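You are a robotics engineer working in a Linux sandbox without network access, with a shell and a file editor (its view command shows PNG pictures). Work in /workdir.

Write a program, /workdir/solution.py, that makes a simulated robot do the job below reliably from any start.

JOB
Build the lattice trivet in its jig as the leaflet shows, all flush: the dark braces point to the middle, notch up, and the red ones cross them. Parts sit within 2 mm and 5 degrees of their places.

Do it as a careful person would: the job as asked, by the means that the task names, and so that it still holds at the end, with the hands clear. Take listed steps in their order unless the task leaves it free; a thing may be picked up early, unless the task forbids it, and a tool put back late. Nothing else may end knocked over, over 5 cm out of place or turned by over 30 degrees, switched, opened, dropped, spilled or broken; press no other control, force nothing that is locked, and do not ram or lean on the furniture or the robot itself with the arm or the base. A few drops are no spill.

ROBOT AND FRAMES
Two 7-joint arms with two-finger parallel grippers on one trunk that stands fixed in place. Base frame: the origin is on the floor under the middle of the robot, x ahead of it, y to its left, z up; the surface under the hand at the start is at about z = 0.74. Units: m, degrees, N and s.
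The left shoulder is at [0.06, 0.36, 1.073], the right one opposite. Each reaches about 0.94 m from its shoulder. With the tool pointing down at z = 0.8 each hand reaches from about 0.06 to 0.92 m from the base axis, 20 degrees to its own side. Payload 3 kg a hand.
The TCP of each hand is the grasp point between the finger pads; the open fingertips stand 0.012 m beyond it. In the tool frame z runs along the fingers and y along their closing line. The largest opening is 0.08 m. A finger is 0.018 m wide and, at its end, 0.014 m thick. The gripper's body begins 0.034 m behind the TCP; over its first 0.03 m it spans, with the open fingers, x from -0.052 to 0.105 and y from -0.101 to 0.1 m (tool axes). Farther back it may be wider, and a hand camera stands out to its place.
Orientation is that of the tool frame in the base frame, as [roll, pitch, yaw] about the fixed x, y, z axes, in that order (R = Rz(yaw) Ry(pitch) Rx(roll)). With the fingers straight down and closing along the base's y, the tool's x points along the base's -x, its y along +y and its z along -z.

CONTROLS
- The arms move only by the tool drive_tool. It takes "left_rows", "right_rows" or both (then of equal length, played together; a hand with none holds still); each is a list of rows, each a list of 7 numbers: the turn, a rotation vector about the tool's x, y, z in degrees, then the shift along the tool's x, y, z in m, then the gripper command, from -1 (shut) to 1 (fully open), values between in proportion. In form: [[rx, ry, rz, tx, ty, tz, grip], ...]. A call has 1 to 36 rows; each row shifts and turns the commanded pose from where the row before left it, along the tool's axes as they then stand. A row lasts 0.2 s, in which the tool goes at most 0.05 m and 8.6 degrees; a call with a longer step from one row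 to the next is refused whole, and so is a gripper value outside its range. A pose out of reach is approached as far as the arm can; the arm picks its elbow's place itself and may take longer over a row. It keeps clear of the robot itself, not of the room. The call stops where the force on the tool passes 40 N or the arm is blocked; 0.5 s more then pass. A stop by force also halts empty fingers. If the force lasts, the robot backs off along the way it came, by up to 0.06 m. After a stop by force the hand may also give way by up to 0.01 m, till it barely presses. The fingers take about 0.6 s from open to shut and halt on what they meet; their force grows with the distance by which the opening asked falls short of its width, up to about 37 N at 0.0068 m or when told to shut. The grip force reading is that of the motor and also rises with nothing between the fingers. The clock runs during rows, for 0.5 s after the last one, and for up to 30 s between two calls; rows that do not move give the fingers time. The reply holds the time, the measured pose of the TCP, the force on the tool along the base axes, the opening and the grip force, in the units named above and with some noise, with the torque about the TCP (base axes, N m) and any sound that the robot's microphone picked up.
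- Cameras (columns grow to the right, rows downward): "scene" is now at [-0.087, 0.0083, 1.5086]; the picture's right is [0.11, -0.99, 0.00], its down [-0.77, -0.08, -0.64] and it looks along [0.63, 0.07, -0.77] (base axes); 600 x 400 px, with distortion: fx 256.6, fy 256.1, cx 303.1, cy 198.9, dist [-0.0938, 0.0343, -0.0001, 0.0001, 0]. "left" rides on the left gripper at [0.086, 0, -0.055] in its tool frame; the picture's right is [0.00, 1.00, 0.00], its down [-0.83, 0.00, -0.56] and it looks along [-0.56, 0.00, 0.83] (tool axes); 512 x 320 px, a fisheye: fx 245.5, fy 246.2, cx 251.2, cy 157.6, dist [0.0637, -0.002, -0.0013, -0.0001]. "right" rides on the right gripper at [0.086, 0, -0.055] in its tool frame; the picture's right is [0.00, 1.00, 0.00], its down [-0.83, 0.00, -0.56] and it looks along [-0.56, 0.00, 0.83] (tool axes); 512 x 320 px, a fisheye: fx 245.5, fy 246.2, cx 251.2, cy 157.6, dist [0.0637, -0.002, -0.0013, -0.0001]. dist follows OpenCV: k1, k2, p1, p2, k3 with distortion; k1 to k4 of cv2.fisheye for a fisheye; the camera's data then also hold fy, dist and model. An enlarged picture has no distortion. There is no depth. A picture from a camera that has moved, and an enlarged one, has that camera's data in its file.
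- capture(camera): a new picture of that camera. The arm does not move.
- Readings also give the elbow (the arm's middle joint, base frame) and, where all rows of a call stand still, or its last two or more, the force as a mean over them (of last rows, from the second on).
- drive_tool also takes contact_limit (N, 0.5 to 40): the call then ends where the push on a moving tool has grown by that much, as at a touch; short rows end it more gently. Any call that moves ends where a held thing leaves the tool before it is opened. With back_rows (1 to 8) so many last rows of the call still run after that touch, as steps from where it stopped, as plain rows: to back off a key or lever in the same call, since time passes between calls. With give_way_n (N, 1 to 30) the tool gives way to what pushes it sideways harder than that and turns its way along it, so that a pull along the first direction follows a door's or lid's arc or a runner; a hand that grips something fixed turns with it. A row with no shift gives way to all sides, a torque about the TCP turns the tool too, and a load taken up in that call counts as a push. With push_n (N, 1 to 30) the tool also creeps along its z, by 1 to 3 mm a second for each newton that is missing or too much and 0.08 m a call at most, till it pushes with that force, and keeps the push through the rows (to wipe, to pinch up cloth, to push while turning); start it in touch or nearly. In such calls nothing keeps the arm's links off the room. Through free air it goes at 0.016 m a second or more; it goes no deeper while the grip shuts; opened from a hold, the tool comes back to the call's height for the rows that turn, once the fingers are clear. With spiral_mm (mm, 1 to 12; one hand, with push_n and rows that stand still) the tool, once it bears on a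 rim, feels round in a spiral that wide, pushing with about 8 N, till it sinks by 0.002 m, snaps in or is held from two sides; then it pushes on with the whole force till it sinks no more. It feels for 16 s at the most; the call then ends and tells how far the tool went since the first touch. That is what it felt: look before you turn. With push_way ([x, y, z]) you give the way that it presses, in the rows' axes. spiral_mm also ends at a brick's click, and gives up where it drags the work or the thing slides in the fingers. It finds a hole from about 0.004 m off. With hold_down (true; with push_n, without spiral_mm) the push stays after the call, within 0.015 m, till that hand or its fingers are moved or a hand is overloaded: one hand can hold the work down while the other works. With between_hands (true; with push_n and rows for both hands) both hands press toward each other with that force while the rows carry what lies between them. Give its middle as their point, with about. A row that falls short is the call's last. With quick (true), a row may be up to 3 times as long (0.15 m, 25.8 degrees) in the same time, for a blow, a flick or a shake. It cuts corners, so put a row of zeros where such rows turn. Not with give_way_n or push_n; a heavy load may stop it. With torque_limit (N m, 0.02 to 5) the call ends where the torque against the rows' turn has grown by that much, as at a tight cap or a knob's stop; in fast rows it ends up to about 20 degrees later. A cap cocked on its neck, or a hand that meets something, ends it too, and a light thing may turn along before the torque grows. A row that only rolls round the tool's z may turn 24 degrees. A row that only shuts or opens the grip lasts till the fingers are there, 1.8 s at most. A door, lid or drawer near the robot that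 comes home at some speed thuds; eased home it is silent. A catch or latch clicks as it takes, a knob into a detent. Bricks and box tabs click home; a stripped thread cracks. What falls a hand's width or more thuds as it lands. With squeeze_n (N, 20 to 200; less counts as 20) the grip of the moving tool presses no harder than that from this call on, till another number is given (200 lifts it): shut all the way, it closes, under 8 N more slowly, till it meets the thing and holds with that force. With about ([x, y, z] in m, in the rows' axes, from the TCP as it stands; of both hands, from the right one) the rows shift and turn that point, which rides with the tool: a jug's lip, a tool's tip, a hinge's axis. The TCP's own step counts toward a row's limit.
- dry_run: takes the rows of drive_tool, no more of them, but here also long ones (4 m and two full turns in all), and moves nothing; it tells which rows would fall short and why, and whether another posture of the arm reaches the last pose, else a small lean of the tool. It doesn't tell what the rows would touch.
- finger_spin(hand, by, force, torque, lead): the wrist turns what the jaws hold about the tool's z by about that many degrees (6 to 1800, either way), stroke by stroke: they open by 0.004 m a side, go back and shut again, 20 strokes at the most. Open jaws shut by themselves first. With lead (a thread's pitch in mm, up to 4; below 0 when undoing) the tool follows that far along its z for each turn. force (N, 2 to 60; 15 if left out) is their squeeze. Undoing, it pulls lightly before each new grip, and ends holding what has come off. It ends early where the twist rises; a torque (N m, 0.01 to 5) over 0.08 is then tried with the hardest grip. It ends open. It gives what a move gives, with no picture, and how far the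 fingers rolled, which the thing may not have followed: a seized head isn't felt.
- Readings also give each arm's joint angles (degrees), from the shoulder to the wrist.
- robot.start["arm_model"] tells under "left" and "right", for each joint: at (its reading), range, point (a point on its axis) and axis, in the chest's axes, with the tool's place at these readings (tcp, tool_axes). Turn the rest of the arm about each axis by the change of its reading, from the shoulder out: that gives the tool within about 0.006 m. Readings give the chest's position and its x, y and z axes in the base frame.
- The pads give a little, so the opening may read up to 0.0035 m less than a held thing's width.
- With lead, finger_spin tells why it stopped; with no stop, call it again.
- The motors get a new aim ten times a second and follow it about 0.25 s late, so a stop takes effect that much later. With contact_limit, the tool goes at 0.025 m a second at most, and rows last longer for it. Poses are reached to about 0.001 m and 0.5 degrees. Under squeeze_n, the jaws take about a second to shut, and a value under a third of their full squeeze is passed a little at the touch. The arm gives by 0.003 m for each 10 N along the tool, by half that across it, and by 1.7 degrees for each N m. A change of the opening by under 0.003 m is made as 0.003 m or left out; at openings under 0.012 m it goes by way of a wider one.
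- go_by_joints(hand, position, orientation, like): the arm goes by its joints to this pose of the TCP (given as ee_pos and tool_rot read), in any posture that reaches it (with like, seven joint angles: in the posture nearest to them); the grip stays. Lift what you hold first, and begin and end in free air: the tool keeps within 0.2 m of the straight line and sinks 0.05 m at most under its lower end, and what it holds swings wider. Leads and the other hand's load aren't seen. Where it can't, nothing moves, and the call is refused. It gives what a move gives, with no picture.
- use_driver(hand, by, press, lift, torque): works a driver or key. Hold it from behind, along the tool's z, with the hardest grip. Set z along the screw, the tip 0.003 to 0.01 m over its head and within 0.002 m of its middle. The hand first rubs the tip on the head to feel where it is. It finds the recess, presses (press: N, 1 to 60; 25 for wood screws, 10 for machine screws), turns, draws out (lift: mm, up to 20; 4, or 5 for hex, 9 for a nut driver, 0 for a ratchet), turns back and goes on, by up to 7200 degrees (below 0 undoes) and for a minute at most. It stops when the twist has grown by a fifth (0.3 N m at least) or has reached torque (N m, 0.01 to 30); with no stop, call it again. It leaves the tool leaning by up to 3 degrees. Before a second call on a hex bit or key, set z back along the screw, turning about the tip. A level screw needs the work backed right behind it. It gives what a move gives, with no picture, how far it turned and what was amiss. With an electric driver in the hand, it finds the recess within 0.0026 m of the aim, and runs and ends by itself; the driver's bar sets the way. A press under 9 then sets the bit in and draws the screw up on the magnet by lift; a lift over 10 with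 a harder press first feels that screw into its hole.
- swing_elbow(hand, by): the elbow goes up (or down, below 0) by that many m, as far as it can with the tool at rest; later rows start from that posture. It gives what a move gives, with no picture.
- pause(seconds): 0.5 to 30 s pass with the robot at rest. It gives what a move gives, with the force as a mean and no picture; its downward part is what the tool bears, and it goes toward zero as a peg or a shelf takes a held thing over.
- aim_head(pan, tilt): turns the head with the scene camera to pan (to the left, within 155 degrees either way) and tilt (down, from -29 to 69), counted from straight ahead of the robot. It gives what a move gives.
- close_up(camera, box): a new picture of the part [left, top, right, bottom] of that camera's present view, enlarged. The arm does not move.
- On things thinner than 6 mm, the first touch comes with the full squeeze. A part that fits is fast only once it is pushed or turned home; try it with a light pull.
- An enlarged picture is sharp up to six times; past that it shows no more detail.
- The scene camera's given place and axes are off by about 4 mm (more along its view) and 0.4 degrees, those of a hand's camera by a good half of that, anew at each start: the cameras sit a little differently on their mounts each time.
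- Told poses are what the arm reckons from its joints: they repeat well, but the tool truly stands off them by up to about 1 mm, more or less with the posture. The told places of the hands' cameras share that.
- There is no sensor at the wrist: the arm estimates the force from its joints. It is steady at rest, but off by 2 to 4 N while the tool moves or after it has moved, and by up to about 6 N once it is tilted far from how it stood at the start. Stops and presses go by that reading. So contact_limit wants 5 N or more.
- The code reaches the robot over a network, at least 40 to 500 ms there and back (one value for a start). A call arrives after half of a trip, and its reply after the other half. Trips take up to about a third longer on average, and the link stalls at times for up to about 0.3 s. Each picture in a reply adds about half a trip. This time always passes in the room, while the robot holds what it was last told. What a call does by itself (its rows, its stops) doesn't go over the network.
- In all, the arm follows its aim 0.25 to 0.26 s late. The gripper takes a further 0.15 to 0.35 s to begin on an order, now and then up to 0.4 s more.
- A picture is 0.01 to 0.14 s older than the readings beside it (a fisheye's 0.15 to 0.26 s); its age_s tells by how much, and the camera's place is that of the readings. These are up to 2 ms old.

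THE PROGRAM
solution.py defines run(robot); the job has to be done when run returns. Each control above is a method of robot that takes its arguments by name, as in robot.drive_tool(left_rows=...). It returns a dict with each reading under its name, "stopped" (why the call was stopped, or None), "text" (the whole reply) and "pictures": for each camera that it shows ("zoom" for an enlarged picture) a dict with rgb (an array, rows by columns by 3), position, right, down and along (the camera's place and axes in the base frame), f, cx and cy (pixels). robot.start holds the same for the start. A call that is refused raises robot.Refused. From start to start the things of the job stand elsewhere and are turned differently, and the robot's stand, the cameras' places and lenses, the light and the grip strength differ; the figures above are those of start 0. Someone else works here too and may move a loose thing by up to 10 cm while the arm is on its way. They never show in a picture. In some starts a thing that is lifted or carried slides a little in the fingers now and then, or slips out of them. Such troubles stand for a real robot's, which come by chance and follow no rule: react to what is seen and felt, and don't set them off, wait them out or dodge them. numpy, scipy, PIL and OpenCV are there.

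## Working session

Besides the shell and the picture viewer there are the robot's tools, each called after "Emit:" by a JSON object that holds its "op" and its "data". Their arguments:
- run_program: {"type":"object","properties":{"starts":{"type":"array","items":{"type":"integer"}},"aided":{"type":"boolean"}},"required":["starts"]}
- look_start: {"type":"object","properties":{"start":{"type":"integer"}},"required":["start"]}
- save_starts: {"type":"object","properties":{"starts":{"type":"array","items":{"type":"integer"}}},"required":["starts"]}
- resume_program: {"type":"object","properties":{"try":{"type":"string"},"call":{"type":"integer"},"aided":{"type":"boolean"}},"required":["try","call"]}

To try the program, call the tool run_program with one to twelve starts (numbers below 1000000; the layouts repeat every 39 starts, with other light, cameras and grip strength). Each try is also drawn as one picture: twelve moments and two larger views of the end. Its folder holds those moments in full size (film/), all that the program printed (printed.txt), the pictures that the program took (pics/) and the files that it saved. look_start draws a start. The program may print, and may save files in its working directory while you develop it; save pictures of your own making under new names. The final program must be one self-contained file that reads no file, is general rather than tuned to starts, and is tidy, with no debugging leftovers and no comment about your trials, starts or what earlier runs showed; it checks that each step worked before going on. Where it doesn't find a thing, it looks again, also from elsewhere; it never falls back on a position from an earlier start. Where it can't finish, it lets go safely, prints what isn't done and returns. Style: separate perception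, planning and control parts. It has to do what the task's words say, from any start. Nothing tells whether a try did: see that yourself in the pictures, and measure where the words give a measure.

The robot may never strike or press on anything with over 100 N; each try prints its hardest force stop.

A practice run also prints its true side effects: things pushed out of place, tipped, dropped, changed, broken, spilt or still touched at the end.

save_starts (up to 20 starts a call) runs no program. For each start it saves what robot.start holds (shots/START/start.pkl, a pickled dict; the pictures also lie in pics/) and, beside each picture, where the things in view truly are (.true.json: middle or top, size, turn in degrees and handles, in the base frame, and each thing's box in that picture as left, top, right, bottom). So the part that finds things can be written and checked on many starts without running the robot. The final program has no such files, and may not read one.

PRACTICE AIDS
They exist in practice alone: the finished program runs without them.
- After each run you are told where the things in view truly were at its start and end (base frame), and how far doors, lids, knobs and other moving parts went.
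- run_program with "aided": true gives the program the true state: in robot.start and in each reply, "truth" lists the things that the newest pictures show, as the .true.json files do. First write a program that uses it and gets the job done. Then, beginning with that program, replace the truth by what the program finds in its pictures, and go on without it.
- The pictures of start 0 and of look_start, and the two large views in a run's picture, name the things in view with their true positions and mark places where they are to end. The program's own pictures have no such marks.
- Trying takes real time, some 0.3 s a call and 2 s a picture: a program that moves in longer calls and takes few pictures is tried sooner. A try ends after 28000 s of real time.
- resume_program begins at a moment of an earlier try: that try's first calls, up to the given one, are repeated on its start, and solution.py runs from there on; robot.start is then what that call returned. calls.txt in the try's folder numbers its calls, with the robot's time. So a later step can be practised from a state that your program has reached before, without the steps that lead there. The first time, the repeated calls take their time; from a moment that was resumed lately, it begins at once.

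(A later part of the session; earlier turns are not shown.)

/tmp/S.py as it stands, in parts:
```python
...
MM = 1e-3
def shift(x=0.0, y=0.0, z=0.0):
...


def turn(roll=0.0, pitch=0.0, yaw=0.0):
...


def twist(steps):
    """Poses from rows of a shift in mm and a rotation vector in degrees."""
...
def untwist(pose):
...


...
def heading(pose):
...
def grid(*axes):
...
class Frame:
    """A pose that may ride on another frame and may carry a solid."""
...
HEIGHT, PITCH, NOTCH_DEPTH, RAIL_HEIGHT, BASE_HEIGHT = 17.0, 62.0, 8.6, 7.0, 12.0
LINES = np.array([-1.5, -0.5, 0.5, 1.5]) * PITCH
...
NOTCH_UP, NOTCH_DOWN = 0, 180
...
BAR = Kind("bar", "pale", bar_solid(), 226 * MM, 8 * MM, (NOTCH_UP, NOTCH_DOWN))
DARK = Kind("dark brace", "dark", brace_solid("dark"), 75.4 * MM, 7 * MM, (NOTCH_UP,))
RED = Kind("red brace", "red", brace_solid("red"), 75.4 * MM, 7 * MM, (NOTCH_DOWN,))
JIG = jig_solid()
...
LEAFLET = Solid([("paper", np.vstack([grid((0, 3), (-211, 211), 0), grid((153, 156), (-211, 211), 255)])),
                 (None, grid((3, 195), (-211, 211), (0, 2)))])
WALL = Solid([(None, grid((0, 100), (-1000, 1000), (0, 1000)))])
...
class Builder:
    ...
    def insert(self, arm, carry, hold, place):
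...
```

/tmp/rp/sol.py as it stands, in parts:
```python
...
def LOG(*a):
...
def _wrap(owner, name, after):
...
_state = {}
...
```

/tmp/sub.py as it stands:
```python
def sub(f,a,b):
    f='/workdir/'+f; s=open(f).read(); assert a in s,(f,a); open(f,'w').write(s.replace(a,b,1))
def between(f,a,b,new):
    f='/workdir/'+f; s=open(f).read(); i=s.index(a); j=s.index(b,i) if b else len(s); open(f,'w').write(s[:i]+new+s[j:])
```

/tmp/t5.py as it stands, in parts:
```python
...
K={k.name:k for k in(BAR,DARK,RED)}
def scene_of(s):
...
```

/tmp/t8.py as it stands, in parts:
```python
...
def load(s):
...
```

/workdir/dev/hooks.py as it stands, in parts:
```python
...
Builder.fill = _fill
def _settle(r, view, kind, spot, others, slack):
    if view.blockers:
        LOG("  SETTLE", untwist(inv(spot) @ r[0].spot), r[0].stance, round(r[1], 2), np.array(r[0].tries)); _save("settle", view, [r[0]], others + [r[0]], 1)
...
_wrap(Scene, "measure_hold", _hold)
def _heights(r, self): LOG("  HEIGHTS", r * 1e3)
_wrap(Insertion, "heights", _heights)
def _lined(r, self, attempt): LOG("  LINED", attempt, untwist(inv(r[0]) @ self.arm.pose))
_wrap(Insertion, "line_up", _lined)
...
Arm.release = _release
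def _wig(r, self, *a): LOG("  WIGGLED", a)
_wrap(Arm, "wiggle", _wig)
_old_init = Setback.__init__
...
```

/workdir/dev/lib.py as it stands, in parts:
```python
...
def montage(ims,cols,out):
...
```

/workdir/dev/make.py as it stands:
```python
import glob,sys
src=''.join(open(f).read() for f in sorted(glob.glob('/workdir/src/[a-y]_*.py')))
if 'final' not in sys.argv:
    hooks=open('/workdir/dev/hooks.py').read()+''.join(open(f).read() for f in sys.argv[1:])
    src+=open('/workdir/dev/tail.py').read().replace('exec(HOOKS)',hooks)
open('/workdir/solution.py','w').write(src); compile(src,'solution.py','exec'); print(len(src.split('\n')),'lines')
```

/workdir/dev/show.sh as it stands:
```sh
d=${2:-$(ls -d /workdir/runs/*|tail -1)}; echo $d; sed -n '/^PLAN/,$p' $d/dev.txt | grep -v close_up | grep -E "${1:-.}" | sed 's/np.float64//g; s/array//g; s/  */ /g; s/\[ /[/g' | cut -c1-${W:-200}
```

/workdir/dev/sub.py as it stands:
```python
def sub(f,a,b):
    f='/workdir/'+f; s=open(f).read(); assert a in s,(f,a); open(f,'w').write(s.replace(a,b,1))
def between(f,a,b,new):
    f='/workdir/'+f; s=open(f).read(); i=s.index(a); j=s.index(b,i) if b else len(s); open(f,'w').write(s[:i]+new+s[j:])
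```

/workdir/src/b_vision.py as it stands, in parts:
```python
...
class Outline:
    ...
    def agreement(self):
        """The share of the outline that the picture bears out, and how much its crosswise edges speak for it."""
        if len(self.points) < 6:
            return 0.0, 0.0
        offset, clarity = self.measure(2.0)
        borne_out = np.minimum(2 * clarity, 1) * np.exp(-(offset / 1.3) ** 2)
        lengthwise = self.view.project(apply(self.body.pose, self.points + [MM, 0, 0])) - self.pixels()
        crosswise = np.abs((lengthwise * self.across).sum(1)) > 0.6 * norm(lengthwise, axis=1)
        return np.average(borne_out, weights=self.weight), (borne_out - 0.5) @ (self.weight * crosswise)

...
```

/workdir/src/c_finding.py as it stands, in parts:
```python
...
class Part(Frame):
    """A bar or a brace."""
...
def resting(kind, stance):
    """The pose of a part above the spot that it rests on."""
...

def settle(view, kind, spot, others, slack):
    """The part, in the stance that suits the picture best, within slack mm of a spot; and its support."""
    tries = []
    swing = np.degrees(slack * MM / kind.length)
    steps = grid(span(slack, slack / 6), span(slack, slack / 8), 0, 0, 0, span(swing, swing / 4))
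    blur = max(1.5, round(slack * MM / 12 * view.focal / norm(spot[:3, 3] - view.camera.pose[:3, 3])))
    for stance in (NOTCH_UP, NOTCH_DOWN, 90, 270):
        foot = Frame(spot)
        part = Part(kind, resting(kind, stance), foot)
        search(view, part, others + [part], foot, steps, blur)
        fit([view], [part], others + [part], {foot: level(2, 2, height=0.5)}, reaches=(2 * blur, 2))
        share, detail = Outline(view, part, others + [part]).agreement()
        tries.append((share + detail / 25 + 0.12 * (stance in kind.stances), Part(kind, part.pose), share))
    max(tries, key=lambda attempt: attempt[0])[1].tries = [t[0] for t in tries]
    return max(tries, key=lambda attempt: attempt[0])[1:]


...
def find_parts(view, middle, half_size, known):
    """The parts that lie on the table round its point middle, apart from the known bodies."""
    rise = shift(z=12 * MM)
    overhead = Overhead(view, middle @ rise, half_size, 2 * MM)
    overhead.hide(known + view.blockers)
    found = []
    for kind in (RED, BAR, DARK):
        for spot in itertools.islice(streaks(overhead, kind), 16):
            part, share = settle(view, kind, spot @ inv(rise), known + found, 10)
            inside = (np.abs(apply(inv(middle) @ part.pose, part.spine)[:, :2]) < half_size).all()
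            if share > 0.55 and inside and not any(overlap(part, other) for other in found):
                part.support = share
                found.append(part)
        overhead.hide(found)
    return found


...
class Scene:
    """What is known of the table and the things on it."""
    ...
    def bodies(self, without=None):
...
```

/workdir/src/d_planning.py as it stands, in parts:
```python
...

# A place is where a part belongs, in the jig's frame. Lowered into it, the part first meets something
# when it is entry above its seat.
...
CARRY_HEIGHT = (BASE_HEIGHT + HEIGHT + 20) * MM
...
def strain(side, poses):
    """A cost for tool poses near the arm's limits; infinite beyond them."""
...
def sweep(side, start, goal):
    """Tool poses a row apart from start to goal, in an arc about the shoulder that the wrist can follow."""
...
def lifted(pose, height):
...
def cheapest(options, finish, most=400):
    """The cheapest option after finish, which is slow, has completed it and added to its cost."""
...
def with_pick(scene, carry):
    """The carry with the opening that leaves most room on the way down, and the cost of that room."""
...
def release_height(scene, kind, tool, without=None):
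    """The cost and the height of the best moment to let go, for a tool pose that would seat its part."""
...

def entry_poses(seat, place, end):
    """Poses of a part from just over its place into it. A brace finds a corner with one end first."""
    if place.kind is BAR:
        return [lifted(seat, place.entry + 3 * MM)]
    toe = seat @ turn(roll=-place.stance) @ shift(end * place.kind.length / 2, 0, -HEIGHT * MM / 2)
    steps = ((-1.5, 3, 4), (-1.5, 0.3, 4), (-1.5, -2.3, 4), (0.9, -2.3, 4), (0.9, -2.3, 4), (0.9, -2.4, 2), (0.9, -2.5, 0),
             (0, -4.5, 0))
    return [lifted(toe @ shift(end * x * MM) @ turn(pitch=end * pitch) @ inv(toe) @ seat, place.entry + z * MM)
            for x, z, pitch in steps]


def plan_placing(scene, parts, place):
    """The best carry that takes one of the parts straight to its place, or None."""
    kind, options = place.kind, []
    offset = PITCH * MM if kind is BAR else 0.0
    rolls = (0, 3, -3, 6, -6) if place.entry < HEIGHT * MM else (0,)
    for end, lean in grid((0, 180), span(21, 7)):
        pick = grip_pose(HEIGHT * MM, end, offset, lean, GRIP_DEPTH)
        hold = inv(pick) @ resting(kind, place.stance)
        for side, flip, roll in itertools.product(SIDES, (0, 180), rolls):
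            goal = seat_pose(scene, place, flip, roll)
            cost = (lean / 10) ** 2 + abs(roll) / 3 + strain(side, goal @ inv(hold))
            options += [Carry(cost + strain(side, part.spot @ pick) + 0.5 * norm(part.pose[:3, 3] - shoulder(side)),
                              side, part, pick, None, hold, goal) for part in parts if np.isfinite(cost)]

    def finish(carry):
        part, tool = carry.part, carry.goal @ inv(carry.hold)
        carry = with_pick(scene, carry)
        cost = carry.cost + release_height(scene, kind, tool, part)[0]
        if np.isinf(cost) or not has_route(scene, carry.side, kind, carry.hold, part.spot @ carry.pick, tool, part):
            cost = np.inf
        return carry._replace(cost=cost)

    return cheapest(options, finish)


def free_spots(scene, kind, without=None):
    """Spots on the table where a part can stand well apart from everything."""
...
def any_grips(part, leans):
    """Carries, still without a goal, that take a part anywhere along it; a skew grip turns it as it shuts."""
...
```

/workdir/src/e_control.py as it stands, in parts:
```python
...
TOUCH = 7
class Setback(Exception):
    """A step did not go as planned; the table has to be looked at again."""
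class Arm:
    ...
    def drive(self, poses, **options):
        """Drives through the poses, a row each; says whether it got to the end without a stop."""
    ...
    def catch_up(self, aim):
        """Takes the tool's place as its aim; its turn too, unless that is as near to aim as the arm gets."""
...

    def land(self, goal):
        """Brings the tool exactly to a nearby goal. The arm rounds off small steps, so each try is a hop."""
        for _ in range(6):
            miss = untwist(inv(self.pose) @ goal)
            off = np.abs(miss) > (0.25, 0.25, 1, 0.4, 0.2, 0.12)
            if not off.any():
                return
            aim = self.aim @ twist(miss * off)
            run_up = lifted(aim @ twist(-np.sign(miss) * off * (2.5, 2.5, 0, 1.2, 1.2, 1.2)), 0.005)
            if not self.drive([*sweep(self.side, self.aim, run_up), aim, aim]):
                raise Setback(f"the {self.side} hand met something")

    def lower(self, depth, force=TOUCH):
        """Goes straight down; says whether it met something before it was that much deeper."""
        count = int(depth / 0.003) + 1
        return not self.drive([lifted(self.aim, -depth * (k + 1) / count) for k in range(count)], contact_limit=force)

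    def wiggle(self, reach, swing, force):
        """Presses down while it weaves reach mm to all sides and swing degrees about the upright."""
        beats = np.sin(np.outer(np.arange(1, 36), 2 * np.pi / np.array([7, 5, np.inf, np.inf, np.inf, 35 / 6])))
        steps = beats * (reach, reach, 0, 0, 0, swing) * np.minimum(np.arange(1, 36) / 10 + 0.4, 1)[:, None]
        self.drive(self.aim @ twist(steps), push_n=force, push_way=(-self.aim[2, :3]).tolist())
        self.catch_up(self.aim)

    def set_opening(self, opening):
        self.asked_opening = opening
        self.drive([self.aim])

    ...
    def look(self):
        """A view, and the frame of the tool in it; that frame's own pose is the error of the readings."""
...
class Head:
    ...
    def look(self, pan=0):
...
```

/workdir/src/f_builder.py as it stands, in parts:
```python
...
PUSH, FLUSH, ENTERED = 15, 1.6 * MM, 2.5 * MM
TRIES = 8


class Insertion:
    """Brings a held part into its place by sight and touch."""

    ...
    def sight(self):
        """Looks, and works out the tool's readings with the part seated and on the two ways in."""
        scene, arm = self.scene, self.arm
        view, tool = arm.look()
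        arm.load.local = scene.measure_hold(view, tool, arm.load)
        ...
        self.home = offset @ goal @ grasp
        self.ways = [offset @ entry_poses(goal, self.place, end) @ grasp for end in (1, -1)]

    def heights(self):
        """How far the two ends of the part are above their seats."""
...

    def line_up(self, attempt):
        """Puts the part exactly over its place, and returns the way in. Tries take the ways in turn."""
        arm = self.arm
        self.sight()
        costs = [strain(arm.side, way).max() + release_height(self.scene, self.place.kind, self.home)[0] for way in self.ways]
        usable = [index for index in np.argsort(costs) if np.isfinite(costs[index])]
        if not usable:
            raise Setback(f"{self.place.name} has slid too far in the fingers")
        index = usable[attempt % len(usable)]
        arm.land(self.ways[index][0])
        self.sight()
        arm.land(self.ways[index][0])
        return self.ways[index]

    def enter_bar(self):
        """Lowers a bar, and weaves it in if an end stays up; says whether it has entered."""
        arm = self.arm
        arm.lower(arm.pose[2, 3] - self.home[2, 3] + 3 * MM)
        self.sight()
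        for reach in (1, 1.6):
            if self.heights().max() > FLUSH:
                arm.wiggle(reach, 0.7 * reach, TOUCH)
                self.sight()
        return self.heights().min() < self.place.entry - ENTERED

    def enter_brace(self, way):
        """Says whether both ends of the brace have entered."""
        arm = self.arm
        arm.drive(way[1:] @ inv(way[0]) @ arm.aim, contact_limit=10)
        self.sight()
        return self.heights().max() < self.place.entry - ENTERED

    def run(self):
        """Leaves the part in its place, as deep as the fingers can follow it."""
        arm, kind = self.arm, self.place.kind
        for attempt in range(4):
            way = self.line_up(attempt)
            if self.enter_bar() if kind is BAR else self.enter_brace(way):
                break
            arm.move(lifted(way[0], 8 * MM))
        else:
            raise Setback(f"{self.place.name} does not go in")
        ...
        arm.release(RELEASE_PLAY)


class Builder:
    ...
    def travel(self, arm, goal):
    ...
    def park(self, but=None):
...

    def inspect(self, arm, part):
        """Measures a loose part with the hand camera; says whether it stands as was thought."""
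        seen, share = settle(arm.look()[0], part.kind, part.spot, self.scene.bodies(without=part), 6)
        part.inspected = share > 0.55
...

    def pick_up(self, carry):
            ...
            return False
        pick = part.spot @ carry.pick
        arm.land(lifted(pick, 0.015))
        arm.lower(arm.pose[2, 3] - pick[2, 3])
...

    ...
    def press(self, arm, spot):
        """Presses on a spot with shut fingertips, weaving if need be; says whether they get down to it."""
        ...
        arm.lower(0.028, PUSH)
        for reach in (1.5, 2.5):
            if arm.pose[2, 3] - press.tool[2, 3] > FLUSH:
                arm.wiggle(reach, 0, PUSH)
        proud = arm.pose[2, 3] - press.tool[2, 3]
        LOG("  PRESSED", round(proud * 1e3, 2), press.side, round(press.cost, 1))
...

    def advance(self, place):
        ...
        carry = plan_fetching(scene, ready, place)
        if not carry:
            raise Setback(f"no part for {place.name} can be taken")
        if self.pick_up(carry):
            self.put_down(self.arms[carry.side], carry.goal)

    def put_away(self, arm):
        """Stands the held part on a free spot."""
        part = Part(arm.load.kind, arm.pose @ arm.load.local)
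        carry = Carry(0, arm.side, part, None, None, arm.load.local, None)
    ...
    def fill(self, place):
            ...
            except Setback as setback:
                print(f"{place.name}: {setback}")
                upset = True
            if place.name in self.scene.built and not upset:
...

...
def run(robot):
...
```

```bash
cd /workdir; cat > /tmp/e1.py <<'EOF'
exec(open('/workdir/dev/sub.py').read())
F='src/d_planning.py'
between(F,'# A place is where','SIDES = ','''# A place is where a part belongs, in the jig's frame. Lowered into it, the part first meets something when
# it is entry above its seat. Its way in is a list of steps for the end that goes first: how far toward that
# end and how high over the entry (mm), and how steeply it dips. That end is pushed against its stop, which
# leaves all the play to the other. The upper bars go in level, guided by their notches.
Place = namedtuple("Place", "name kind stance pose entry way")
INTO_SLOTS = ((-1.5, 3, 1.6), (-1.5, 0, 1.6), (-1.5, -3.5, 1.6),
              (1.4, -3.5, 1.6), (1.4, -3.5, 1.6), (1.4, -4, 0.8), (1.4, -4.5, 0))
INTO_NOTCHES = ((0, 3, 0),)
INTO_CORNERS = ((-1.5, 3, 4), (-1.5, 0.3, 4), (-1.5, -2.3, 4),
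                (0.9, -2.3, 4), (0.9, -2.3, 4), (0.9, -2.4, 2), (0.9, -2.5, 0), (0, -4.5, 0))


def leaflet_steps():
    """The sixteen places, in the order of the leaflet."""
    def place(name, kind, stance, x, y, yaw, entry, way):
        pose = shift(x * MM, y * MM) @ turn(yaw=yaw) @ resting(kind, stance)
        return Place(name, kind, stance, pose, entry * MM, way)

    steps = [place(f"lower bar {n}", BAR, NOTCH_UP, x, 0, 90, RAIL_HEIGHT, INTO_SLOTS) for n, x in enumerate(-LINES, 1)]
    steps += [place(f"upper bar {n}", BAR, NOTCH_DOWN, 0, y, 0, HEIGHT, INTO_NOTCHES)
              for n, y in enumerate(LINES[[1, 2, 0, 3]], 1)]
    for kind, stance, slant in ((DARK, NOTCH_UP, 45), (RED, NOTCH_DOWN, -45)):
        steps += [place(f"{kind.name} {n}", kind, stance, x, y, slant * np.sign(x * y), HEIGHT, INTO_CORNERS)
                  for n, (x, y) in enumerate(grid((PITCH, -PITCH), (PITCH, -PITCH)), 1)]
    return steps


''')
between(F,'def entry_poses','def plan_placing','''def entry_poses(seat, place, end):
    """Poses of a part from just over its place into it, with the given end (1 or -1) first."""
    toe = seat @ turn(roll=-place.stance) @ shift(end * place.kind.length / 2, 0, -HEIGHT * MM / 2)
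    return np.array([lifted(toe @ shift(end * x * MM) @ turn(pitch=end * pitch) @ inv(toe) @ seat, place.entry + z * MM)
                     for x, z, pitch in place.way])


def weaving(tool, pivot, lengthwise, swing):
    """Tool poses that swing about the frame pivot, more and more, while they shift along its x by lengthwise."""
    rows = np.arange(1, 36)
    steps = np.zeros((len(rows), 6))
    steps[:, 0] = lengthwise[0] * np.minimum(rows / 2, 1) + lengthwise[1] * np.sin(2 * np.pi * rows / 5)
    steps[:, 5] = swing * np.minimum(0.5 + rows / 30, 1) * np.sin(2 * np.pi * rows / 11.67)
    return pivot @ twist(steps) @ inv(pivot) @ tool


''')
F='src/e_control.py'
between(F,'    def land(','    def lower','''    def land(self, goal, slack):
        """Brings the tool to within slack (mm and degrees) of a nearby goal.

        The arm rounds off small steps, so each try is a hop.
        """
        for _ in range(8):
            miss = untwist(inv(self.pose) @ goal)
            off = np.abs(miss) > slack
            if not off.any():
                return
            aim = self.aim @ twist(miss * off)
            run_up = lifted(aim @ twist(-np.sign(miss) * off * (2.5, 2.5, 0, 1.2, 1.2, 1.2)), 0.005)
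            if not self.drive([*sweep(self.side, self.aim, run_up), aim, aim]):
                raise Setback(f"the {self.side} hand met something")

''')
between(F,'    def wiggle(','    def set_opening','''    def rub(self, poses, force):
        """Goes through the poses while it presses down."""
        self.drive(poses, push_n=force, push_way=(-self.aim[2, :3]).tolist())
        self.catch_up(self.aim)

''')
F='src/f_builder.py'
between(F,'    def line_up(','    def run(self)','''    def line_up(self, attempt):
        """Puts the part exactly over its place, and returns the way in. Tries take the usable ways in turn."""
        arm, kind = self.arm, self.place.kind
        self.sight()
        gripped_end = -1 if inv(arm.load.local)[0, 3] < 0 else 1
        costs = {end: strain(arm.side, self.ways[end]).max() for end in ((gripped_end,) if kind is BAR else (1, -1))}
        usable = [end for end in sorted(costs, key=costs.get) if np.isfinite(costs[end])]
        if not usable or np.isinf(release_height(self.scene, kind, self.home)[0]):
            raise Setback(f"the {kind.name} has slid too far in the fingers")
        end = usable[attempt % len(usable)]
        arm.land(self.ways[end][0], ROUGHLY)
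        self.sight()
        arm.land(self.ways[end][0], EXACTLY[self.place.way])
        return self.ways[end] @ inv(self.ways[end][0]) @ arm.aim

    def enter(self, way):
        """Takes the part along its way in; says whether it has entered."""
        arm, place = self.arm, self.place
        if not arm.drive(way[1:3], contact_limit=TOUCH):
            return False
        arm.drive(way[3:], contact_limit=PUSH)
        if place.kind is not BAR:
            self.sight()
            return self.heights().max() < place.entry - ENTERED
        arm.lower(arm.pose[2, 3] - self.home[2, 3] + 3 * MM)
        self.sight()
        for _ in range(3):
            if self.heights().max() > FLUSH:
                self.weave()
        return self.heights().min() < place.entry - ENTERED

    def weave(self):
        """Swings a bar about its lower end while pressing, so that the other end drops in."""
        arm, end = self.arm, (-1, 1)[self.heights().argmin()]
        bar = Part(BAR, arm.aim @ arm.load.local)
        pivot = bar.spot @ turn(yaw=90 - 90 * end) @ shift(BAR.length / 2)
        swing = min(1.5, np.degrees(2 * MM / norm(pivot[:2, 3] - arm.aim[:2, 3])))
        arm.rub(weaving(arm.aim, pivot, (2.5, 0) if self.place.way is INTO_SLOTS else (0, 1.2), swing), 12)
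        self.sight()

''')
sub(F,'''            if self.enter_bar() if kind is BAR else self.enter_brace(way):''','''            if self.enter(way):''')
sub(F,'''        self.ways = [offset @ entry_poses(goal, self.place, end) @ grasp for end in (1, -1)]''','''        self.ways = {end: offset @ entry_poses(goal, self.place, end) @ grasp for end in (1, -1)}''')
sub(F,'arm.land(lifted(pick, 0.015))','arm.land(lifted(pick, 0.015), ROUGHLY)')
sub(F,'''TRIES = 8
''','''TRIES = 8
ROUGHLY = (1, 1, 1, 0.6, 0.6, 0.6)
EXACTLY = {INTO_SLOTS: (0.6, 0.25, 0.8, 0.5, 0.3, 0.2), INTO_NOTCHES: (0.35, 0.35, 1, 0.4, 0.3, 0.13),
           INTO_CORNERS: (0.4, 0.3, 0.6, 0.5, 0.5, 0.3)}
''')
between(F,'''        for reach in (1.5, 2.5):''','''        proud =''','''        if arm.pose[2, 3] - press.tool[2, 3] > FLUSH:
            arm.rub(weaving(arm.aim, spot @ shift(0.1), (0, 2), 1.2), 2 * PUSH)
''')
sub('dev/hooks.py','''def _wig(r, self, *a): LOG("  WIGGLED", a)
_wrap(Arm, "wiggle", _wig)''','''def _wig(r, self, *a): LOG("  WIGGLED")
_wrap(Arm, "rub", _wig)''')
sub('dev/hooks.py','''def _lined(r, self, attempt): LOG("  LINED", attempt, untwist(inv(r[0]) @ self.arm.pose))''','''def _lined(r, self, attempt): LOG("  LINED", attempt, min((untwist(inv(w[0]) @ self.arm.pose) for w in self.ways.values()), key=norm))''')
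sub('dev/hooks.py','''def _heights(r, self): LOG("  HEIGHTS", r * 1e3)
_wrap(Insertion, "heights", _heights)''','''def _heights(r, self): LOG("  HEIGHTS", self.heights() * 1e3)
_wrap(Insertion, "sight", _heights)''')
EOF
python3 /tmp/e1.py; python3 dev/make.py
```

```text
1468 lines
```

Emit:
{"op": "run_program", "data": {"starts": [18,3]}}

```text
start 18: the program ran to its end; ended at 563 s after 306 calls; force stops 0; side effects: none; picture: runs/017_start18/film.png
truly, at the start (base frame, m): 
truly, at the end (base frame, m): lattice bar middle [0.719, 0.085, 0.76], turned -90.0 degrees; lattice bar middle [0.626, -0.009, 0.761], turned 0.0 degrees; dark brace middle [0.705, -0.159, 0.748], turned -86.0 degrees; red brace middle [0.558, 0.46, 0.748], turned 3.0 degrees; lattice bar middle [0.594, 0.084, 0.76], turned -90.0 degrees; lattice bar middle [0.648, 0.21, 0.768], turned 2.0 degrees; dark brace middle [0.606, -0.355, 0.748], turned -174.0 degrees; red brace middle [0.588, 0.428, 0.748], turned -2.0 degrees; lattice bar middle [0.656, 0.084, 0.76], turned 90.0 degrees; lattice bar middle [0.626, 0.116, 0.761], turned 0.0 degrees; dark brace middle [0.738, -0.176, 0.748], turned -93.0 degrees; red brace middle [0.798, 0.441, 0.748], turned -21.0 degrees; lattice bar middle [0.532, 0.084, 0.76], turned -90.0 degrees; lattice bar middle [0.626, 0.054, 0.761], turned 0.0 degrees; dark brace middle [0.801, -0.286, 0.748], turned 135.0 degrees; red brace middle [0.68, 0.468, 0.748], turned 1.0 degrees
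upper bar 3: a bar is not in the left hand
upper bar 4: no part for upper bar 4 can be taken
upper bar 4: no part for upper bar 4 can be taken
upper bar 4: no part for upper bar 4 can be taken
upper bar 4: no part for upper bar 4 can be taken
upper bar 4: no part for upper bar 4 can be taken
upper bar 4: no part for upper bar 4 can be taken
upper bar 4: no part for upper bar 4 can be taken
upper bar 4: no part for upper bar 4 can be taken
not done: upper bar 4

start 3: the program ran to its end; ended at 243 s after 169 calls; force stops 0; side effects: none; picture: runs/017_start3/film.png
truly, at the start (base frame, m): lattice bar middle [0.481, -0.367, 0.748], turned 60.0 degrees; lattice bar middle [0.577, 0.152, 0.749], turned -4.0 degrees; dark brace middle [0.687, -0.257, 0.748], turned -89.0 degrees; red brace middle [0.531, 0.403, 0.748], turned -10.0 degrees; lattice bar middle [0.439, -0.03, 0.748], turned 75.0 degrees; lattice bar middle [0.618, 0.193, 0.749], turned 4.0 degrees; dark brace middle [0.707, -0.366, 0.748], turned -91.0 degrees; red brace middle [0.599, 0.327, 0.748], turned -9.0 degrees; lattice bar middle [0.641, -0.299, 0.748], turned -95.0 degrees; lattice bar middle [0.625, 0.244, 0.749], turned -4.0 degrees; dark brace middle [0.727, -0.255, 0.748], turned -78.0 degrees; red brace middle [0.657, 0.382, 0.748], turned 2.0 degrees; lattice bar middle [0.857, -0.426, 0.748], turned -124.0 degrees; lattice bar middle [0.628, 0.281, 0.749], turned -2.0 degrees; dark brace middle [0.742, -0.38, 0.748], turned -76.0 degrees; red brace middle [0.797, 0.3, 0.748], turned -7.0 degrees
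truly, at the end (base frame, m): lattice bar middle [0.718, -0.015, 0.76], turned 90.0 degrees; lattice bar middle [0.577, 0.152, 0.749], turned -4.0 degrees; dark brace middle [0.687, -0.257, 0.748], turned -89.0 degrees; red brace middle [0.531, 0.403, 0.748], turned -10.0 degrees; lattice bar middle [0.656, -0.015, 0.76], turned 90.0 degrees; lattice bar middle [0.618, 0.193, 0.749], turned 4.0 degrees; dark brace middle [0.707, -0.366, 0.748], turned -91.0 degrees; red brace middle [0.599, 0.327, 0.748], turned -9.0 degrees; lattice bar middle [0.594, -0.015, 0.76], turned -90.0 degrees; lattice bar middle [0.625, 0.244, 0.749], turned -4.0 degrees; dark brace middle [0.727, -0.255, 0.748], turned -78.0 degrees; red brace middle [0.657, 0.382, 0.748], turned 2.0 degrees; lattice bar middle [0.857, -0.426, 0.748], turned -124.0 degrees; lattice bar middle [0.628, 0.281, 0.749], turned -2.0 degrees; dark brace middle [0.742, -0.38, 0.748], turned -76.0 degrees; red brace middle [0.797, 0.3, 0.748], turned -7.0 degrees
lower bar 4: no part for lower bar 4 can be taken
lower bar 4: no part for lower bar 4 can be taken
lower bar 4: no part for lower bar 4 can be taken
lower bar 4: no part for lower bar 4 can be taken
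lower bar 4: no part for lower bar 4 can be taken
lower bar 4: no part for lower bar 4 can be taken
lower bar 4: no part for lower bar 4 can be taken
not done: lower bar 4
```

```bash
cd /workdir; W=150 bash dev/show.sh 'PLAN|HEIGHTS|LINED|WIGG|PRESSED|SETBACK|left the tool' runs/017_start18 | head -90; grep SURVEY runs/017_start3/dev.txt | head -1
```

```text
runs/017_start18
PLAN lower bar 1 right 0.27 [449.31 -184.98] pick [-180, 0, -90] put [717.84 85.39] [180, 0, -90] 24
 HEIGHTS [39.99 39.84]
 HEIGHTS [11. 16.58]
 LINED 0 [0.13 0.16 0.27 0.28 0.27 -0.03]
 HEIGHTS [0.69 -0. ]
 PRESSED -0.15 left 4.0
PLAN lower bar 2 right 0.29 [518.23 -188.93] pick [180, 0, -88] put [655.84 85.31] [180, 0, -90] 24
 HEIGHTS [39.95 39.13]
 HEIGHTS [15.64 10.23]
 LINED 0 [-0.12 0.01 -0.72 0.4 0.22 0.08]
 HEIGHTS [-0.08 0.76]
 PRESSED 0.05 right 0.2
PLAN lower bar 3 right 0.32 [597.56 -206.67] pick [180, 0, -77] put [593.84 85.23] [180, 0, -90] 24
 HEIGHTS [40.69 39.94]
 HEIGHTS [16.13 10.39]
 LINED 0 [-0.54 0.23 -0.23 -0.08 0.03 0.09]
 HEIGHTS [0.33 0.57]
 PRESSED -0.05 right 0.0
PLAN lower bar 4 right 0.35 [665.2 -181.89] pick [-180, 0, -90] put [531.84 85.15] [180, 0, -90] 24
 HEIGHTS [39.87 39.9 ]
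 HEIGHTS [10.7 16.34]
 LINED 0 [0.04 0.14 -0.64 -0.23 0.16 0.09]
 HEIGHTS [0.72 0.08]
 PRESSED 0.05 right 0.0
PLAN upper bar 1 left 0.31 [589.6 382.24] pick [180, 0, 8] put [624.88 54.27] [180, 0, 0] 24
 HEIGHTS [38.75 38.47]
 HEIGHTS [20.58 20.49]
 LINED 0 [-0.21 0.32 -0.31 0.03 0.17 -0.05]
 HEIGHTS [0.42 0.1 ]
 PRESSED -0.35 left 0.0
PLAN upper bar 2 left 0.33 [624.65 333.97] pick [180, 0, 3] put [625.46 116.04] [180, 0, 0] 24
 HEIGHTS [40.09 39.92]
 HEIGHTS [20.17 19.8 ]
 LINED 0 [0.34 -0.06 0.22 0.07 -0.09 -0.08]
 HEIGHTS [0.62 -0.03]
 PRESSED -0.15 left 0.0
PLAN upper bar 3 left 1.04 [638.34 288.41] pick [180, 0, 3] put [625.49 -8.26] [180, 0, 0] 18
 #196 t=376.7 l n=12 [710.8 139.8 812.6] [-179.8, 0.2, 1.3] F [0.4, 0.0, -0.2] w 0.0 stopped in row 6 (left hand): the held thing left the tool; the c
SETBACK a bar is not in the left hand
PLAN upper bar 3 left 0.96 [639.43 256.78] pick [180, 0, 0] put [625.49 -8.26] [180, 0, 0] 24
 HEIGHTS [37.03 37.59]
 HEIGHTS [21.25 19.68]
 LINED 0 [0.29 -0.14 -0.63 0.19 0.2 0.03]
 HEIGHTS [2.22 1.14]
 WIGGLED
 HEIGHTS [1.49 1.35]
 PRESSED -0.35 left 0.0
SETBACK no part for upper bar 4 can be taken
SETBACK no part for upper bar 4 can be taken
SETBACK no part for upper bar 4 can be taken
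SETBACK no part for upper bar 4 can be taken
SETBACK no part for upper bar 4 can be taken
SETBACK no part for upper bar 4 can be taken
SETBACK no part for upper bar 4 can be taken
SETBACK no part for upper bar 4 can be taken
SURVEY leaflet [169.09 -77.8   -0.2 ] 16 [('r', 180, [797, 300], -7), ('r', 180, [657, 382], 2), ('r', 180, [598, 327], -9), ('r', 180, [531, 402], -10), ('b', 180, [617, 193], 4), ('b', 180, [624, 244], -4), ('b', 180, [628, 281], -2), ('b', 180, [577, 152], -4), ('b', 0, [640, -300], 85), ('b', 0, [438, -30], 75), ('b', 0, [480, -367], 60), ('b', 0, [856, -427], 55), ('d', 0, [726, -255], -78), ('d', 0, [686, -257], -89), ('d', 0, [706, -366], -91), ('d', 0, [741, -381], -76)]
```

```bash
cd /workdir; cat > /tmp/h.py <<'EOF'
def _pf(r, scene, parts, place):
    pickle.dump((scene.jig.pose, scene.leaflet.pose, scene.wall.pose, scene.middle, scene.half_size, [(p.kind.name, p.pose) for p in scene.loose], list(scene.built)), open('/tmp/sc.pkl','wb'))
    LOG("PF", r, parts); raise SystemExit
_wrap(None, "plan_fetching", _pf)
EOF
python3 dev/replay.py runs/017_start3 /tmp/h.py; cat > /tmp/t7.py <<'EOF'
import sys; sys.path.insert(0,'/tmp')
from t5 import *
def load(f='/tmp/sc.pkl'):
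    j,lf,w,m,h,P,B=pickle.load(open(f,'rb'))
    sc=Scene(Frame(j,solid=JIG)); sc.leaflet=Frame(lf,solid=LEAFLET); sc.wall=Frame(w,solid=WALL); sc.middle=m; sc.half_size=h
    sc.loose=[Part(K[n],p) for n,p in P]
    for pl in leaflet_steps():
        if pl.name in B: sc.built[pl.name]=Part(pl.kind,pl.pose,sc.lattice)
    return sc
if __name__=='__main__':
    sc=load(); print(sc.jig.pose[:3,3],sc.wall.pose[:3,3],sc.middle[:3,3],sc.half_size, len(free_spots(sc,BAR)))
    print([(p.kind.name[0],p.stance,(p.pose[:2,3]*1e3).round().tolist()) for p in sc.loose])
    s3=scene_of(3); print([(p.kind.name[0],p.stance,(p.pose[:2,3]*1e3).round().tolist(),round(heading(p.pose))) for p in s3.loose if p.kind is BAR], s3.wall.pose[:3,3])
EOF
python3 /tmp/t7.py
```

```text
etching(scene, ready, place)
  File "/tmp/rp/sol.py", line 1400, in new
    r = old(*a, **k); after(r, *a, **k); return r
                      ~~~~~^^^^^^^^^^^^
  File "/tmp/rp/sol.py", line 1461, in _pf
    LOG("PF", r, parts); raise SystemExit
                         ^^^^^^^^^^^^^^^^
SystemExit

[ 0.624 -0.015  0.752] [ 0.98  -0.016  0.74 ] [ 0.588 -0.02   0.74 ] [0.372 0.583] 368
[('r', 180, [797.0, 300.0]), ('r', 180, [657.0, 382.0]), ('r', 180, [598.0, 327.0]), ('r', 180, [531.0, 402.0]), ('b', 180, [617.0, 193.0]), ('b', 180, [624.0, 244.0]), ('b', 180, [628.0, 281.0]), ('b', 180, [577.0, 152.0]), ('b', 180, [857.0, -425.0]), ('d', 0, [726.0, -255.0]), ('d', 0, [686.0, -257.0]), ('d', 0, [706.0, -366.0]), ('d', 0, [741.0, -381.0])]
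[('b', 180, [626.0, 244.0], -4), ('b', 180, [618.0, 193.0], 3), ('b', 180, [629.0, 281.0], -2), ('b', 180, [578.0, 152.0], -4), ('b', 0, [640.0, -299.0], 85), ('b', 0, [439.0, -29.0], 75), ('b', 0, [480.0, -367.0], 60), ('b', 0, [856.0, -426.0], 55)] [ 0.981 -0.016  0.74 ]
```

```bash
cd /workdir; W=170 bash dev/show.sh 'PLAN|SETTLE' runs/017_start3; ls runs/017_start3/*settle*
```

```text
runs/017_start3
PLAN lower bar 1 right 0.27 [480.02 -366.68] pick [-180, 0, -120] put [717.39 -15.3 ] [180, 0, -90] 24
 SETTLE [0.19 -0.4 0.03 0. 0. 0.09] 0 0.85 [1.29 1.19 0.01 0.05]
PLAN lower bar 2 right 0.3 [438.47 -29.6 ] pick [-180, 0, -105] put [655.39 -15.2 ] [180, 0, -90] 24
 SETTLE [-0.54 -0.12 0.39 0. 0. 0.07] 0 0.91 [1.5 1.17 -0.12 -0.08]
PLAN lower bar 3 right 0.33 [639.92 -299.65] pick [-180, 0, -95] put [593.39 -15.1 ] [180, 0, -90] 24
 SETTLE [0.62 -0.06 0.21 0. 0. 0.01] 0 0.88 [1.44 1.18 -0.03 0.02]
PLAN lower bar 4 right 0.43 [856.44 -426.65] pick [-180, 0, -125] put [531.39 -15.01] [180, 0, -90] 24
 SETTLE [1.53 0.67 0.12 0. 0. 0.22] 180 0.88 [1.06 1.1 -0.02 -0.05]
runs/017_start3/o0036_settle.jpg
runs/017_start3/o0057_settle.jpg
runs/017_start3/o0083_settle.jpg
runs/017_start3/o0107_settle.jpg
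```

```bash
cd /workdir; cat > /tmp/m.py <<'EOF'
import sys; sys.path.insert(0,'/workdir/dev')
from lib import *
from replay import load
st,R=load('runs/017_start3')
ims=[R[i-1][2]['pictures']['zoom']['rgb'] for i in (36,107)]
print(ims[0].shape)
montage([cv2.resize(i,None,fx=1.3,fy=1.3,interpolation=cv2.INTER_CUBIC) for i in ims],2,'/tmp/m.png')
EOF
python3 /tmp/m.py
```

```text
(512, 512, 3)
```

View /tmp/m.png

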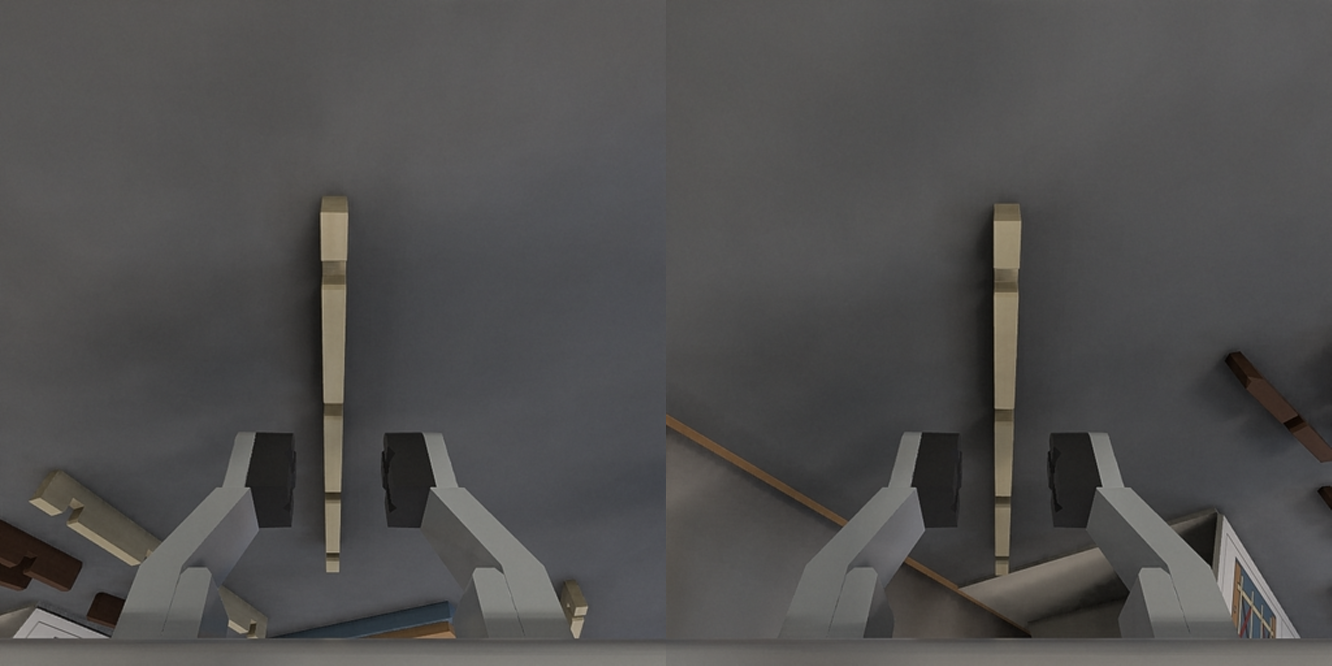

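```bash
cd /workdir; grep -h -E "SETTLE|^PLAN" runs/015_start18/dev.txt runs/017_start18/dev.txt | awk '/^PLAN/{n=$2" "$3} /SETTLE/{print n, $0}' | sed 's/SETTLE \[[^]]*\]//' ; cat /tmp/t3.py
```

```text
lower bar    0 0.91 [ 1.55  1.21 -0.15 -0.12]
lower bar    0 0.89 [ 1.5   1.19 -0.06 -0.08]
lower bar    0 0.92 [ 1.52  1.22 -0.13 -0.17]
lower bar    0 0.88 [ 1.51  1.19  0.01 -0.04]
upper bar    180 0.93 [ 0.6   1.16 -0.2  -0.18]
upper bar    180 0.92 [ 0.57  1.14 -0.23 -0.23]
upper bar    180 0.94 [ 0.61  1.18 -0.21 -0.19]
upper bar    180 0.96 [ 0.62  1.21 -0.26 -0.2 ]
dark brace    0 0.98 [1.44 1.21 0.13 0.05]
dark brace    0 0.91 [1.18 1.06 0.15 0.05]
dark brace    0 0.87 [ 1.21  1.08  0.21 -0.02]
dark brace    0 0.89 [ 1.3   1.08  0.22 -0.01]
red brace    180 0.95 [0.92 1.24 0.08 0.05]
red brace    180 0.94 [0.91 1.23 0.07 0.02]
lower bar    0 0.9 [ 1.55  1.21 -0.1  -0.12]
lower bar    0 0.89 [ 1.5   1.17 -0.15 -0.12]
lower bar    0 0.92 [ 1.56  1.22 -0.09 -0.1 ]
lower bar    0 0.87 [ 1.47  1.18 -0.02  0.  ]
upper bar    180 0.94 [ 0.59  1.16 -0.2  -0.18]
upper bar    180 0.92 [ 0.6   1.15 -0.2  -0.19]
upper bar    180 0.92 [ 0.59  1.14 -0.21 -0.17]
upper bar    180 0.96 [ 0.55  1.22 -0.28 -0.26]
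import sys; sys.path.insert(0,'/workdir/dev')
from lib import *
ims=[]
for s in STARTS:
    L=collected(s); cam=Frame(camera_pose(L[1]['pic'])); v=View(stitch([L[k]['pic'] for k in(2,3,4)]),cam); t=time.time()
    jig=find_jig(v,.74)
    table=jig.pose@shift(z=-.012); vw=View(L[1]['pic'],cam)
    E=[find_table_edge(vw,table,y) for y in(0,90,180,270)]
    lf=find_leaflet(v,table,jig)
    F=find_parts(v,table@shift((E[0]-E[2])/2,(E[1]-E[3])/2),((E[0]+E[2])/2-.012,(E[1]+E[3])/2-.015),[jig,lf])
    print(s,np.round(E,3),untwist(inv(table)@lf.pose)[[0,1,5]],round(jig.pose[2,3],4),len(F),' '.join(f'{p.kind.name[0]}{p.stance//90}:{p.support:.2f}/{np.diff(sorted(p.tries))[-1]:.2f}' for p in F),round(time.time()-t,1))
    ims.append(overlay(v,F+[lf],F+[jig,lf],scale=1))
    pickle.dump((jig.pose,lf.pose,E,[(p.kind.name,p.pose) for p in F]),open(f'/workdir/dev/layout{s}.pkl','wb'))
montage(ims[:6],2,'/tmp/a.png');montage(ims[6:],2,'/tmp/b.png')
```

```bash
cd /workdir; cat > /tmp/e1.py <<'EOF'
exec(open('/workdir/dev/sub.py').read())
sub('src/b_vision.py','(borne_out - 0.5) @','(borne_out - 0.25) @')
F='src/c_finding.py'
sub(F,'def settle(view, kind, spot, others, slack):','def settle(view, kind, spot, others, slack, likely):')
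sub(F,'0.12 * (stance in kind.stances)','0.08 * (stance in likely)')
sub(F,'known + found, 10)','known + found, 10, kind.stances)')
sub('src/f_builder.py','self.scene.bodies(without=part), 6)','self.scene.bodies(without=part), 6, [part.stance])')
sub('dev/hooks.py','def _settle(r, view, kind, spot, others, slack):','def _settle(r, view, kind, spot, others, *a):')
sub('src/f_builder.py','TRIES = 8','TRIES = 4')
EOF
python3 /tmp/e1.py; python3 /tmp/t3.py 2>&1 | cut -c1-330; python3 dev/make.py
```

```text
1 [0.356 0.596 0.431 0.608] [162.608 -22.406   1.536] 0.7488 16 r2:0.96/0.35 r2:0.97/0.22 r2:0.94/0.42 r2:0.97/0.33 b2:0.77/0.24 b2:0.83/0.55 b0:0.93/0.37 b0:0.93/0.69 b2:0.89/0.22 b2:0.82/0.32 b0:0.92/0.70 b0:0.92/0.12 d0:0.87/0.29 d0:0.97/0.25 d0:0.94/0.26 d0:0.97/0.22 7.3
2 [0.365 0.602 0.431 0.602] [156.066  93.089   2.508] 0.7544 16 r2:0.98/0.28 r2:0.98/0.18 r2:0.98/0.25 r2:0.97/0.37 b2:0.74/0.20 b0:0.85/0.27 b2:0.71/0.13 b2:0.80/0.29 b2:0.80/0.17 b0:0.91/0.03 b0:0.88/0.41 b1:0.81/0.07 d0:0.93/0.26 d0:0.93/0.38 d0:0.97/0.18 d0:0.96/0.12 7.2
3 [0.356 0.599 0.431 0.605] [168.473 -78.329  -0.349] 0.7487 16 r2:0.98/0.40 r2:0.99/0.22 r2:0.99/0.22 r2:0.98/0.41 b2:0.75/0.27 b2:0.94/0.24 b2:0.79/0.37 b2:0.82/0.15 b0:0.94/0.42 b0:0.92/0.25 b0:0.94/0.09 b0:0.93/0.39 d0:0.98/0.39 d0:0.97/0.37 d0:0.90/0.29 d0:0.95/0.36 7.0
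5 [0.359 0.602 0.434 0.605] [152.722  49.483   2.13 ] 0.758 16 r2:0.99/0.23 r2:0.98/0.29 r2:0.98/0.39 r2:0.99/0.35 b2:0.78/0.28 b2:0.84/0.23 b0:0.97/0.61 b2:0.83/0.20 b2:0.97/0.42 b0:0.97/0.35 b0:0.92/0.15 b0:0.96/0.04 d0:0.96/0.37 d0:0.98/0.25 d0:0.95/0.30 d0:0.97/0.14 6.7
6 [0.359 0.599 0.437 0.605] [164.198 -76.642   0.388] 0.7541 16 r2:0.98/0.24 r2:0.98/0.35 r2:0.98/0.41 r2:0.97/0.46 b2:0.82/0.53 b2:0.83/0.35 b2:0.72/0.25 b2:0.94/0.23 b0:0.94/0.46 b0:0.92/0.50 b0:0.95/0.38 b0:0.96/0.16 d0:0.96/0.42 d0:0.97/0.29 d0:0.97/0.29 d0:0.93/0.25 6.5
7 [0.359 0.596 0.437 0.608] [169.355 -20.017   1.751] 0.7451 16 r2:0.93/0.18 r2:0.98/0.35 r2:0.98/0.39 r2:0.97/0.43 b2:0.74/0.20 b0:0.90/0.73 b0:0.92/0.58 b2:0.82/0.15 b2:0.93/0.42 b2:0.85/0.21 b0:0.93/0.71 b0:0.94/0.46 d0:0.92/0.32 d0:0.99/0.41 d0:0.99/0.34 d0:0.98/0.35 6.7
8 [0.356 0.218 0.431 0.605] [161.042  11.004   0.871] 0.7514 9 b2:0.79/0.32 b0:0.91/0.54 b0:0.95/0.16 b0:0.93/0.03 b0:0.93/0.22 d0:0.95/0.29 d0:0.96/0.26 d0:0.90/0.19 d0:0.93/0.26 5.1
11 [0.356 0.224 0.431 0.602] [162.988  84.85    0.517] 0.7536 9 b2:0.71/0.16 b3:0.77/0.10 b0:0.92/0.19 b0:0.95/0.07 b0:0.92/0.08 d0:0.91/0.32 d0:0.96/0.37 d0:0.87/0.14 d0:0.93/0.27 5.1
12 [0.356 0.599 0.434 0.605] [161.027  64.218  -0.298] 0.7533 16 r2:0.98/0.29 r2:0.98/0.26 r2:0.97/0.33 r2:0.98/0.23 b2:0.77/0.27 b2:0.94/0.38 b2:0.84/0.43 b2:0.83/0.39 b0:0.93/0.67 b0:0.92/0.74 b0:0.94/0.40 b0:0.93/0.07 d0:0.97/0.20 d0:0.96/0.26 d0:0.97/0.25 d0:0.95/0.32 6.2
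13 [0.359 0.599 0.431 0.605] [159.675 -43.873   0.454] 0.753 16 r2:0.98/0.30 r2:0.99/0.36 r2:0.99/0.45 r2:0.97/0.40 b2:0.68/0.07 b2:0.70/0.19 b2:0.77/0.16 b2:0.74/0.18 b1:0.79/0.05 b1:0.80/0.20 b0:0.92/0.42 b0:0.90/0.54 d0:0.98/0.47 d0:0.96/0.36 d0:0.97/0.36 d0:0.98/0.24 6.5
18 [0.356 0.599 0.431 0.605] [162.596  25.116   2.593] 0.748 16 r2:0.99/0.42 r2:0.98/0.39 r2:0.99/0.39 r2:0.97/0.34 b2:0.80/0.27 b2:0.77/0.10 b2:0.78/0.14 b2:0.81/0.26 b0:0.94/0.55 b0:0.95/0.33 b0:0.95/0.12 b0:0.94/0.43 d0:0.98/0.25 d0:0.98/0.41 d0:0.97/0.34 d0:0.98/0.36 6.6
19 [0.353 0.599 0.437 0.605] [166.429  13.385  -1.163] 0.7414 16 r2:0.98/0.32 r2:0.98/0.29 r2:0.99/0.25 r2:0.97/0.36 b2:0.70/0.28 b2:0.69/0.18 b0:0.87/0.39 b2:0.73/0.24 b0:0.86/0.31 b2:0.81/0.19 b0:0.89/0.51 b0:0.88/0.08 d0:0.96/0.31 d0:0.97/0.24 d0:0.99/0.27 d0:0.96/0.25 6.0
1468 lines
```

```bash
cd /workdir; cat > /tmp/e1.py <<'EOF'
exec(open('/workdir/dev/sub.py').read())
F='src/f_builder.py'
between(F,'    def inspect(','        pick = part.spot','''    def inspect(self, carry):
        """Goes over a loose part and measures it with the hand camera; says whether the carry still suits."""
        arm, scene, part = self.arms[carry.side], self.scene, carry.part
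        self.park(but=arm)
        arm.asked_opening = carry.opening
        self.travel(arm, lifted(part.spot @ carry.pick, CARRY_HEIGHT))
        stance = part.stance
        seen, share = settle(arm.look()[0], part.kind, part.spot, scene.bodies(without=part), 6, [stance])
        part.local, part.inspected = seen.pose, share > 0.55
        if not part.inspected:
            raise Setback(f"a {part.kind.name} is not where it was")
        return part.stance == stance and np.isfinite(with_pick(scene, carry).cost)

    def pick_up(self, carry):
        """Looks at the part, grips and lifts it; says False if what it sees calls for another plan."""
        arm, scene, part = self.arms[carry.side], self.scene, carry.part
        if not self.inspect(carry):
            return False
''')
sub(F,'''        if not carry:
            raise Setback(f"no part for {place.name} can be taken")
''','''        if not carry:
            doubtful = [part for part in scene.loose if part.kind is place.kind and not part.inspected and part not in ready]
            if doubtful:
                part = max(doubtful, key=lambda part: part.stance % 180)
                self.inspect(cheapest(any_grips(part, (-24, 0)), lambda carry: with_pick(scene, carry)))
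                return
            raise Setback(f"no part for {place.name} can be taken")
''')
sub(F,'TRIES = 4','TRIES = 6')
sub(F,'''                print(f"{place.name}: {setback}")
''','''                if "no part" in str(setback) and _state.get("last") == "no part":
                    return False
                _state["last"] = str(setback)[:7]
''')
EOF
python3 /tmp/e1.py; python3 dev/make.py
```

```text
1476 lines
```

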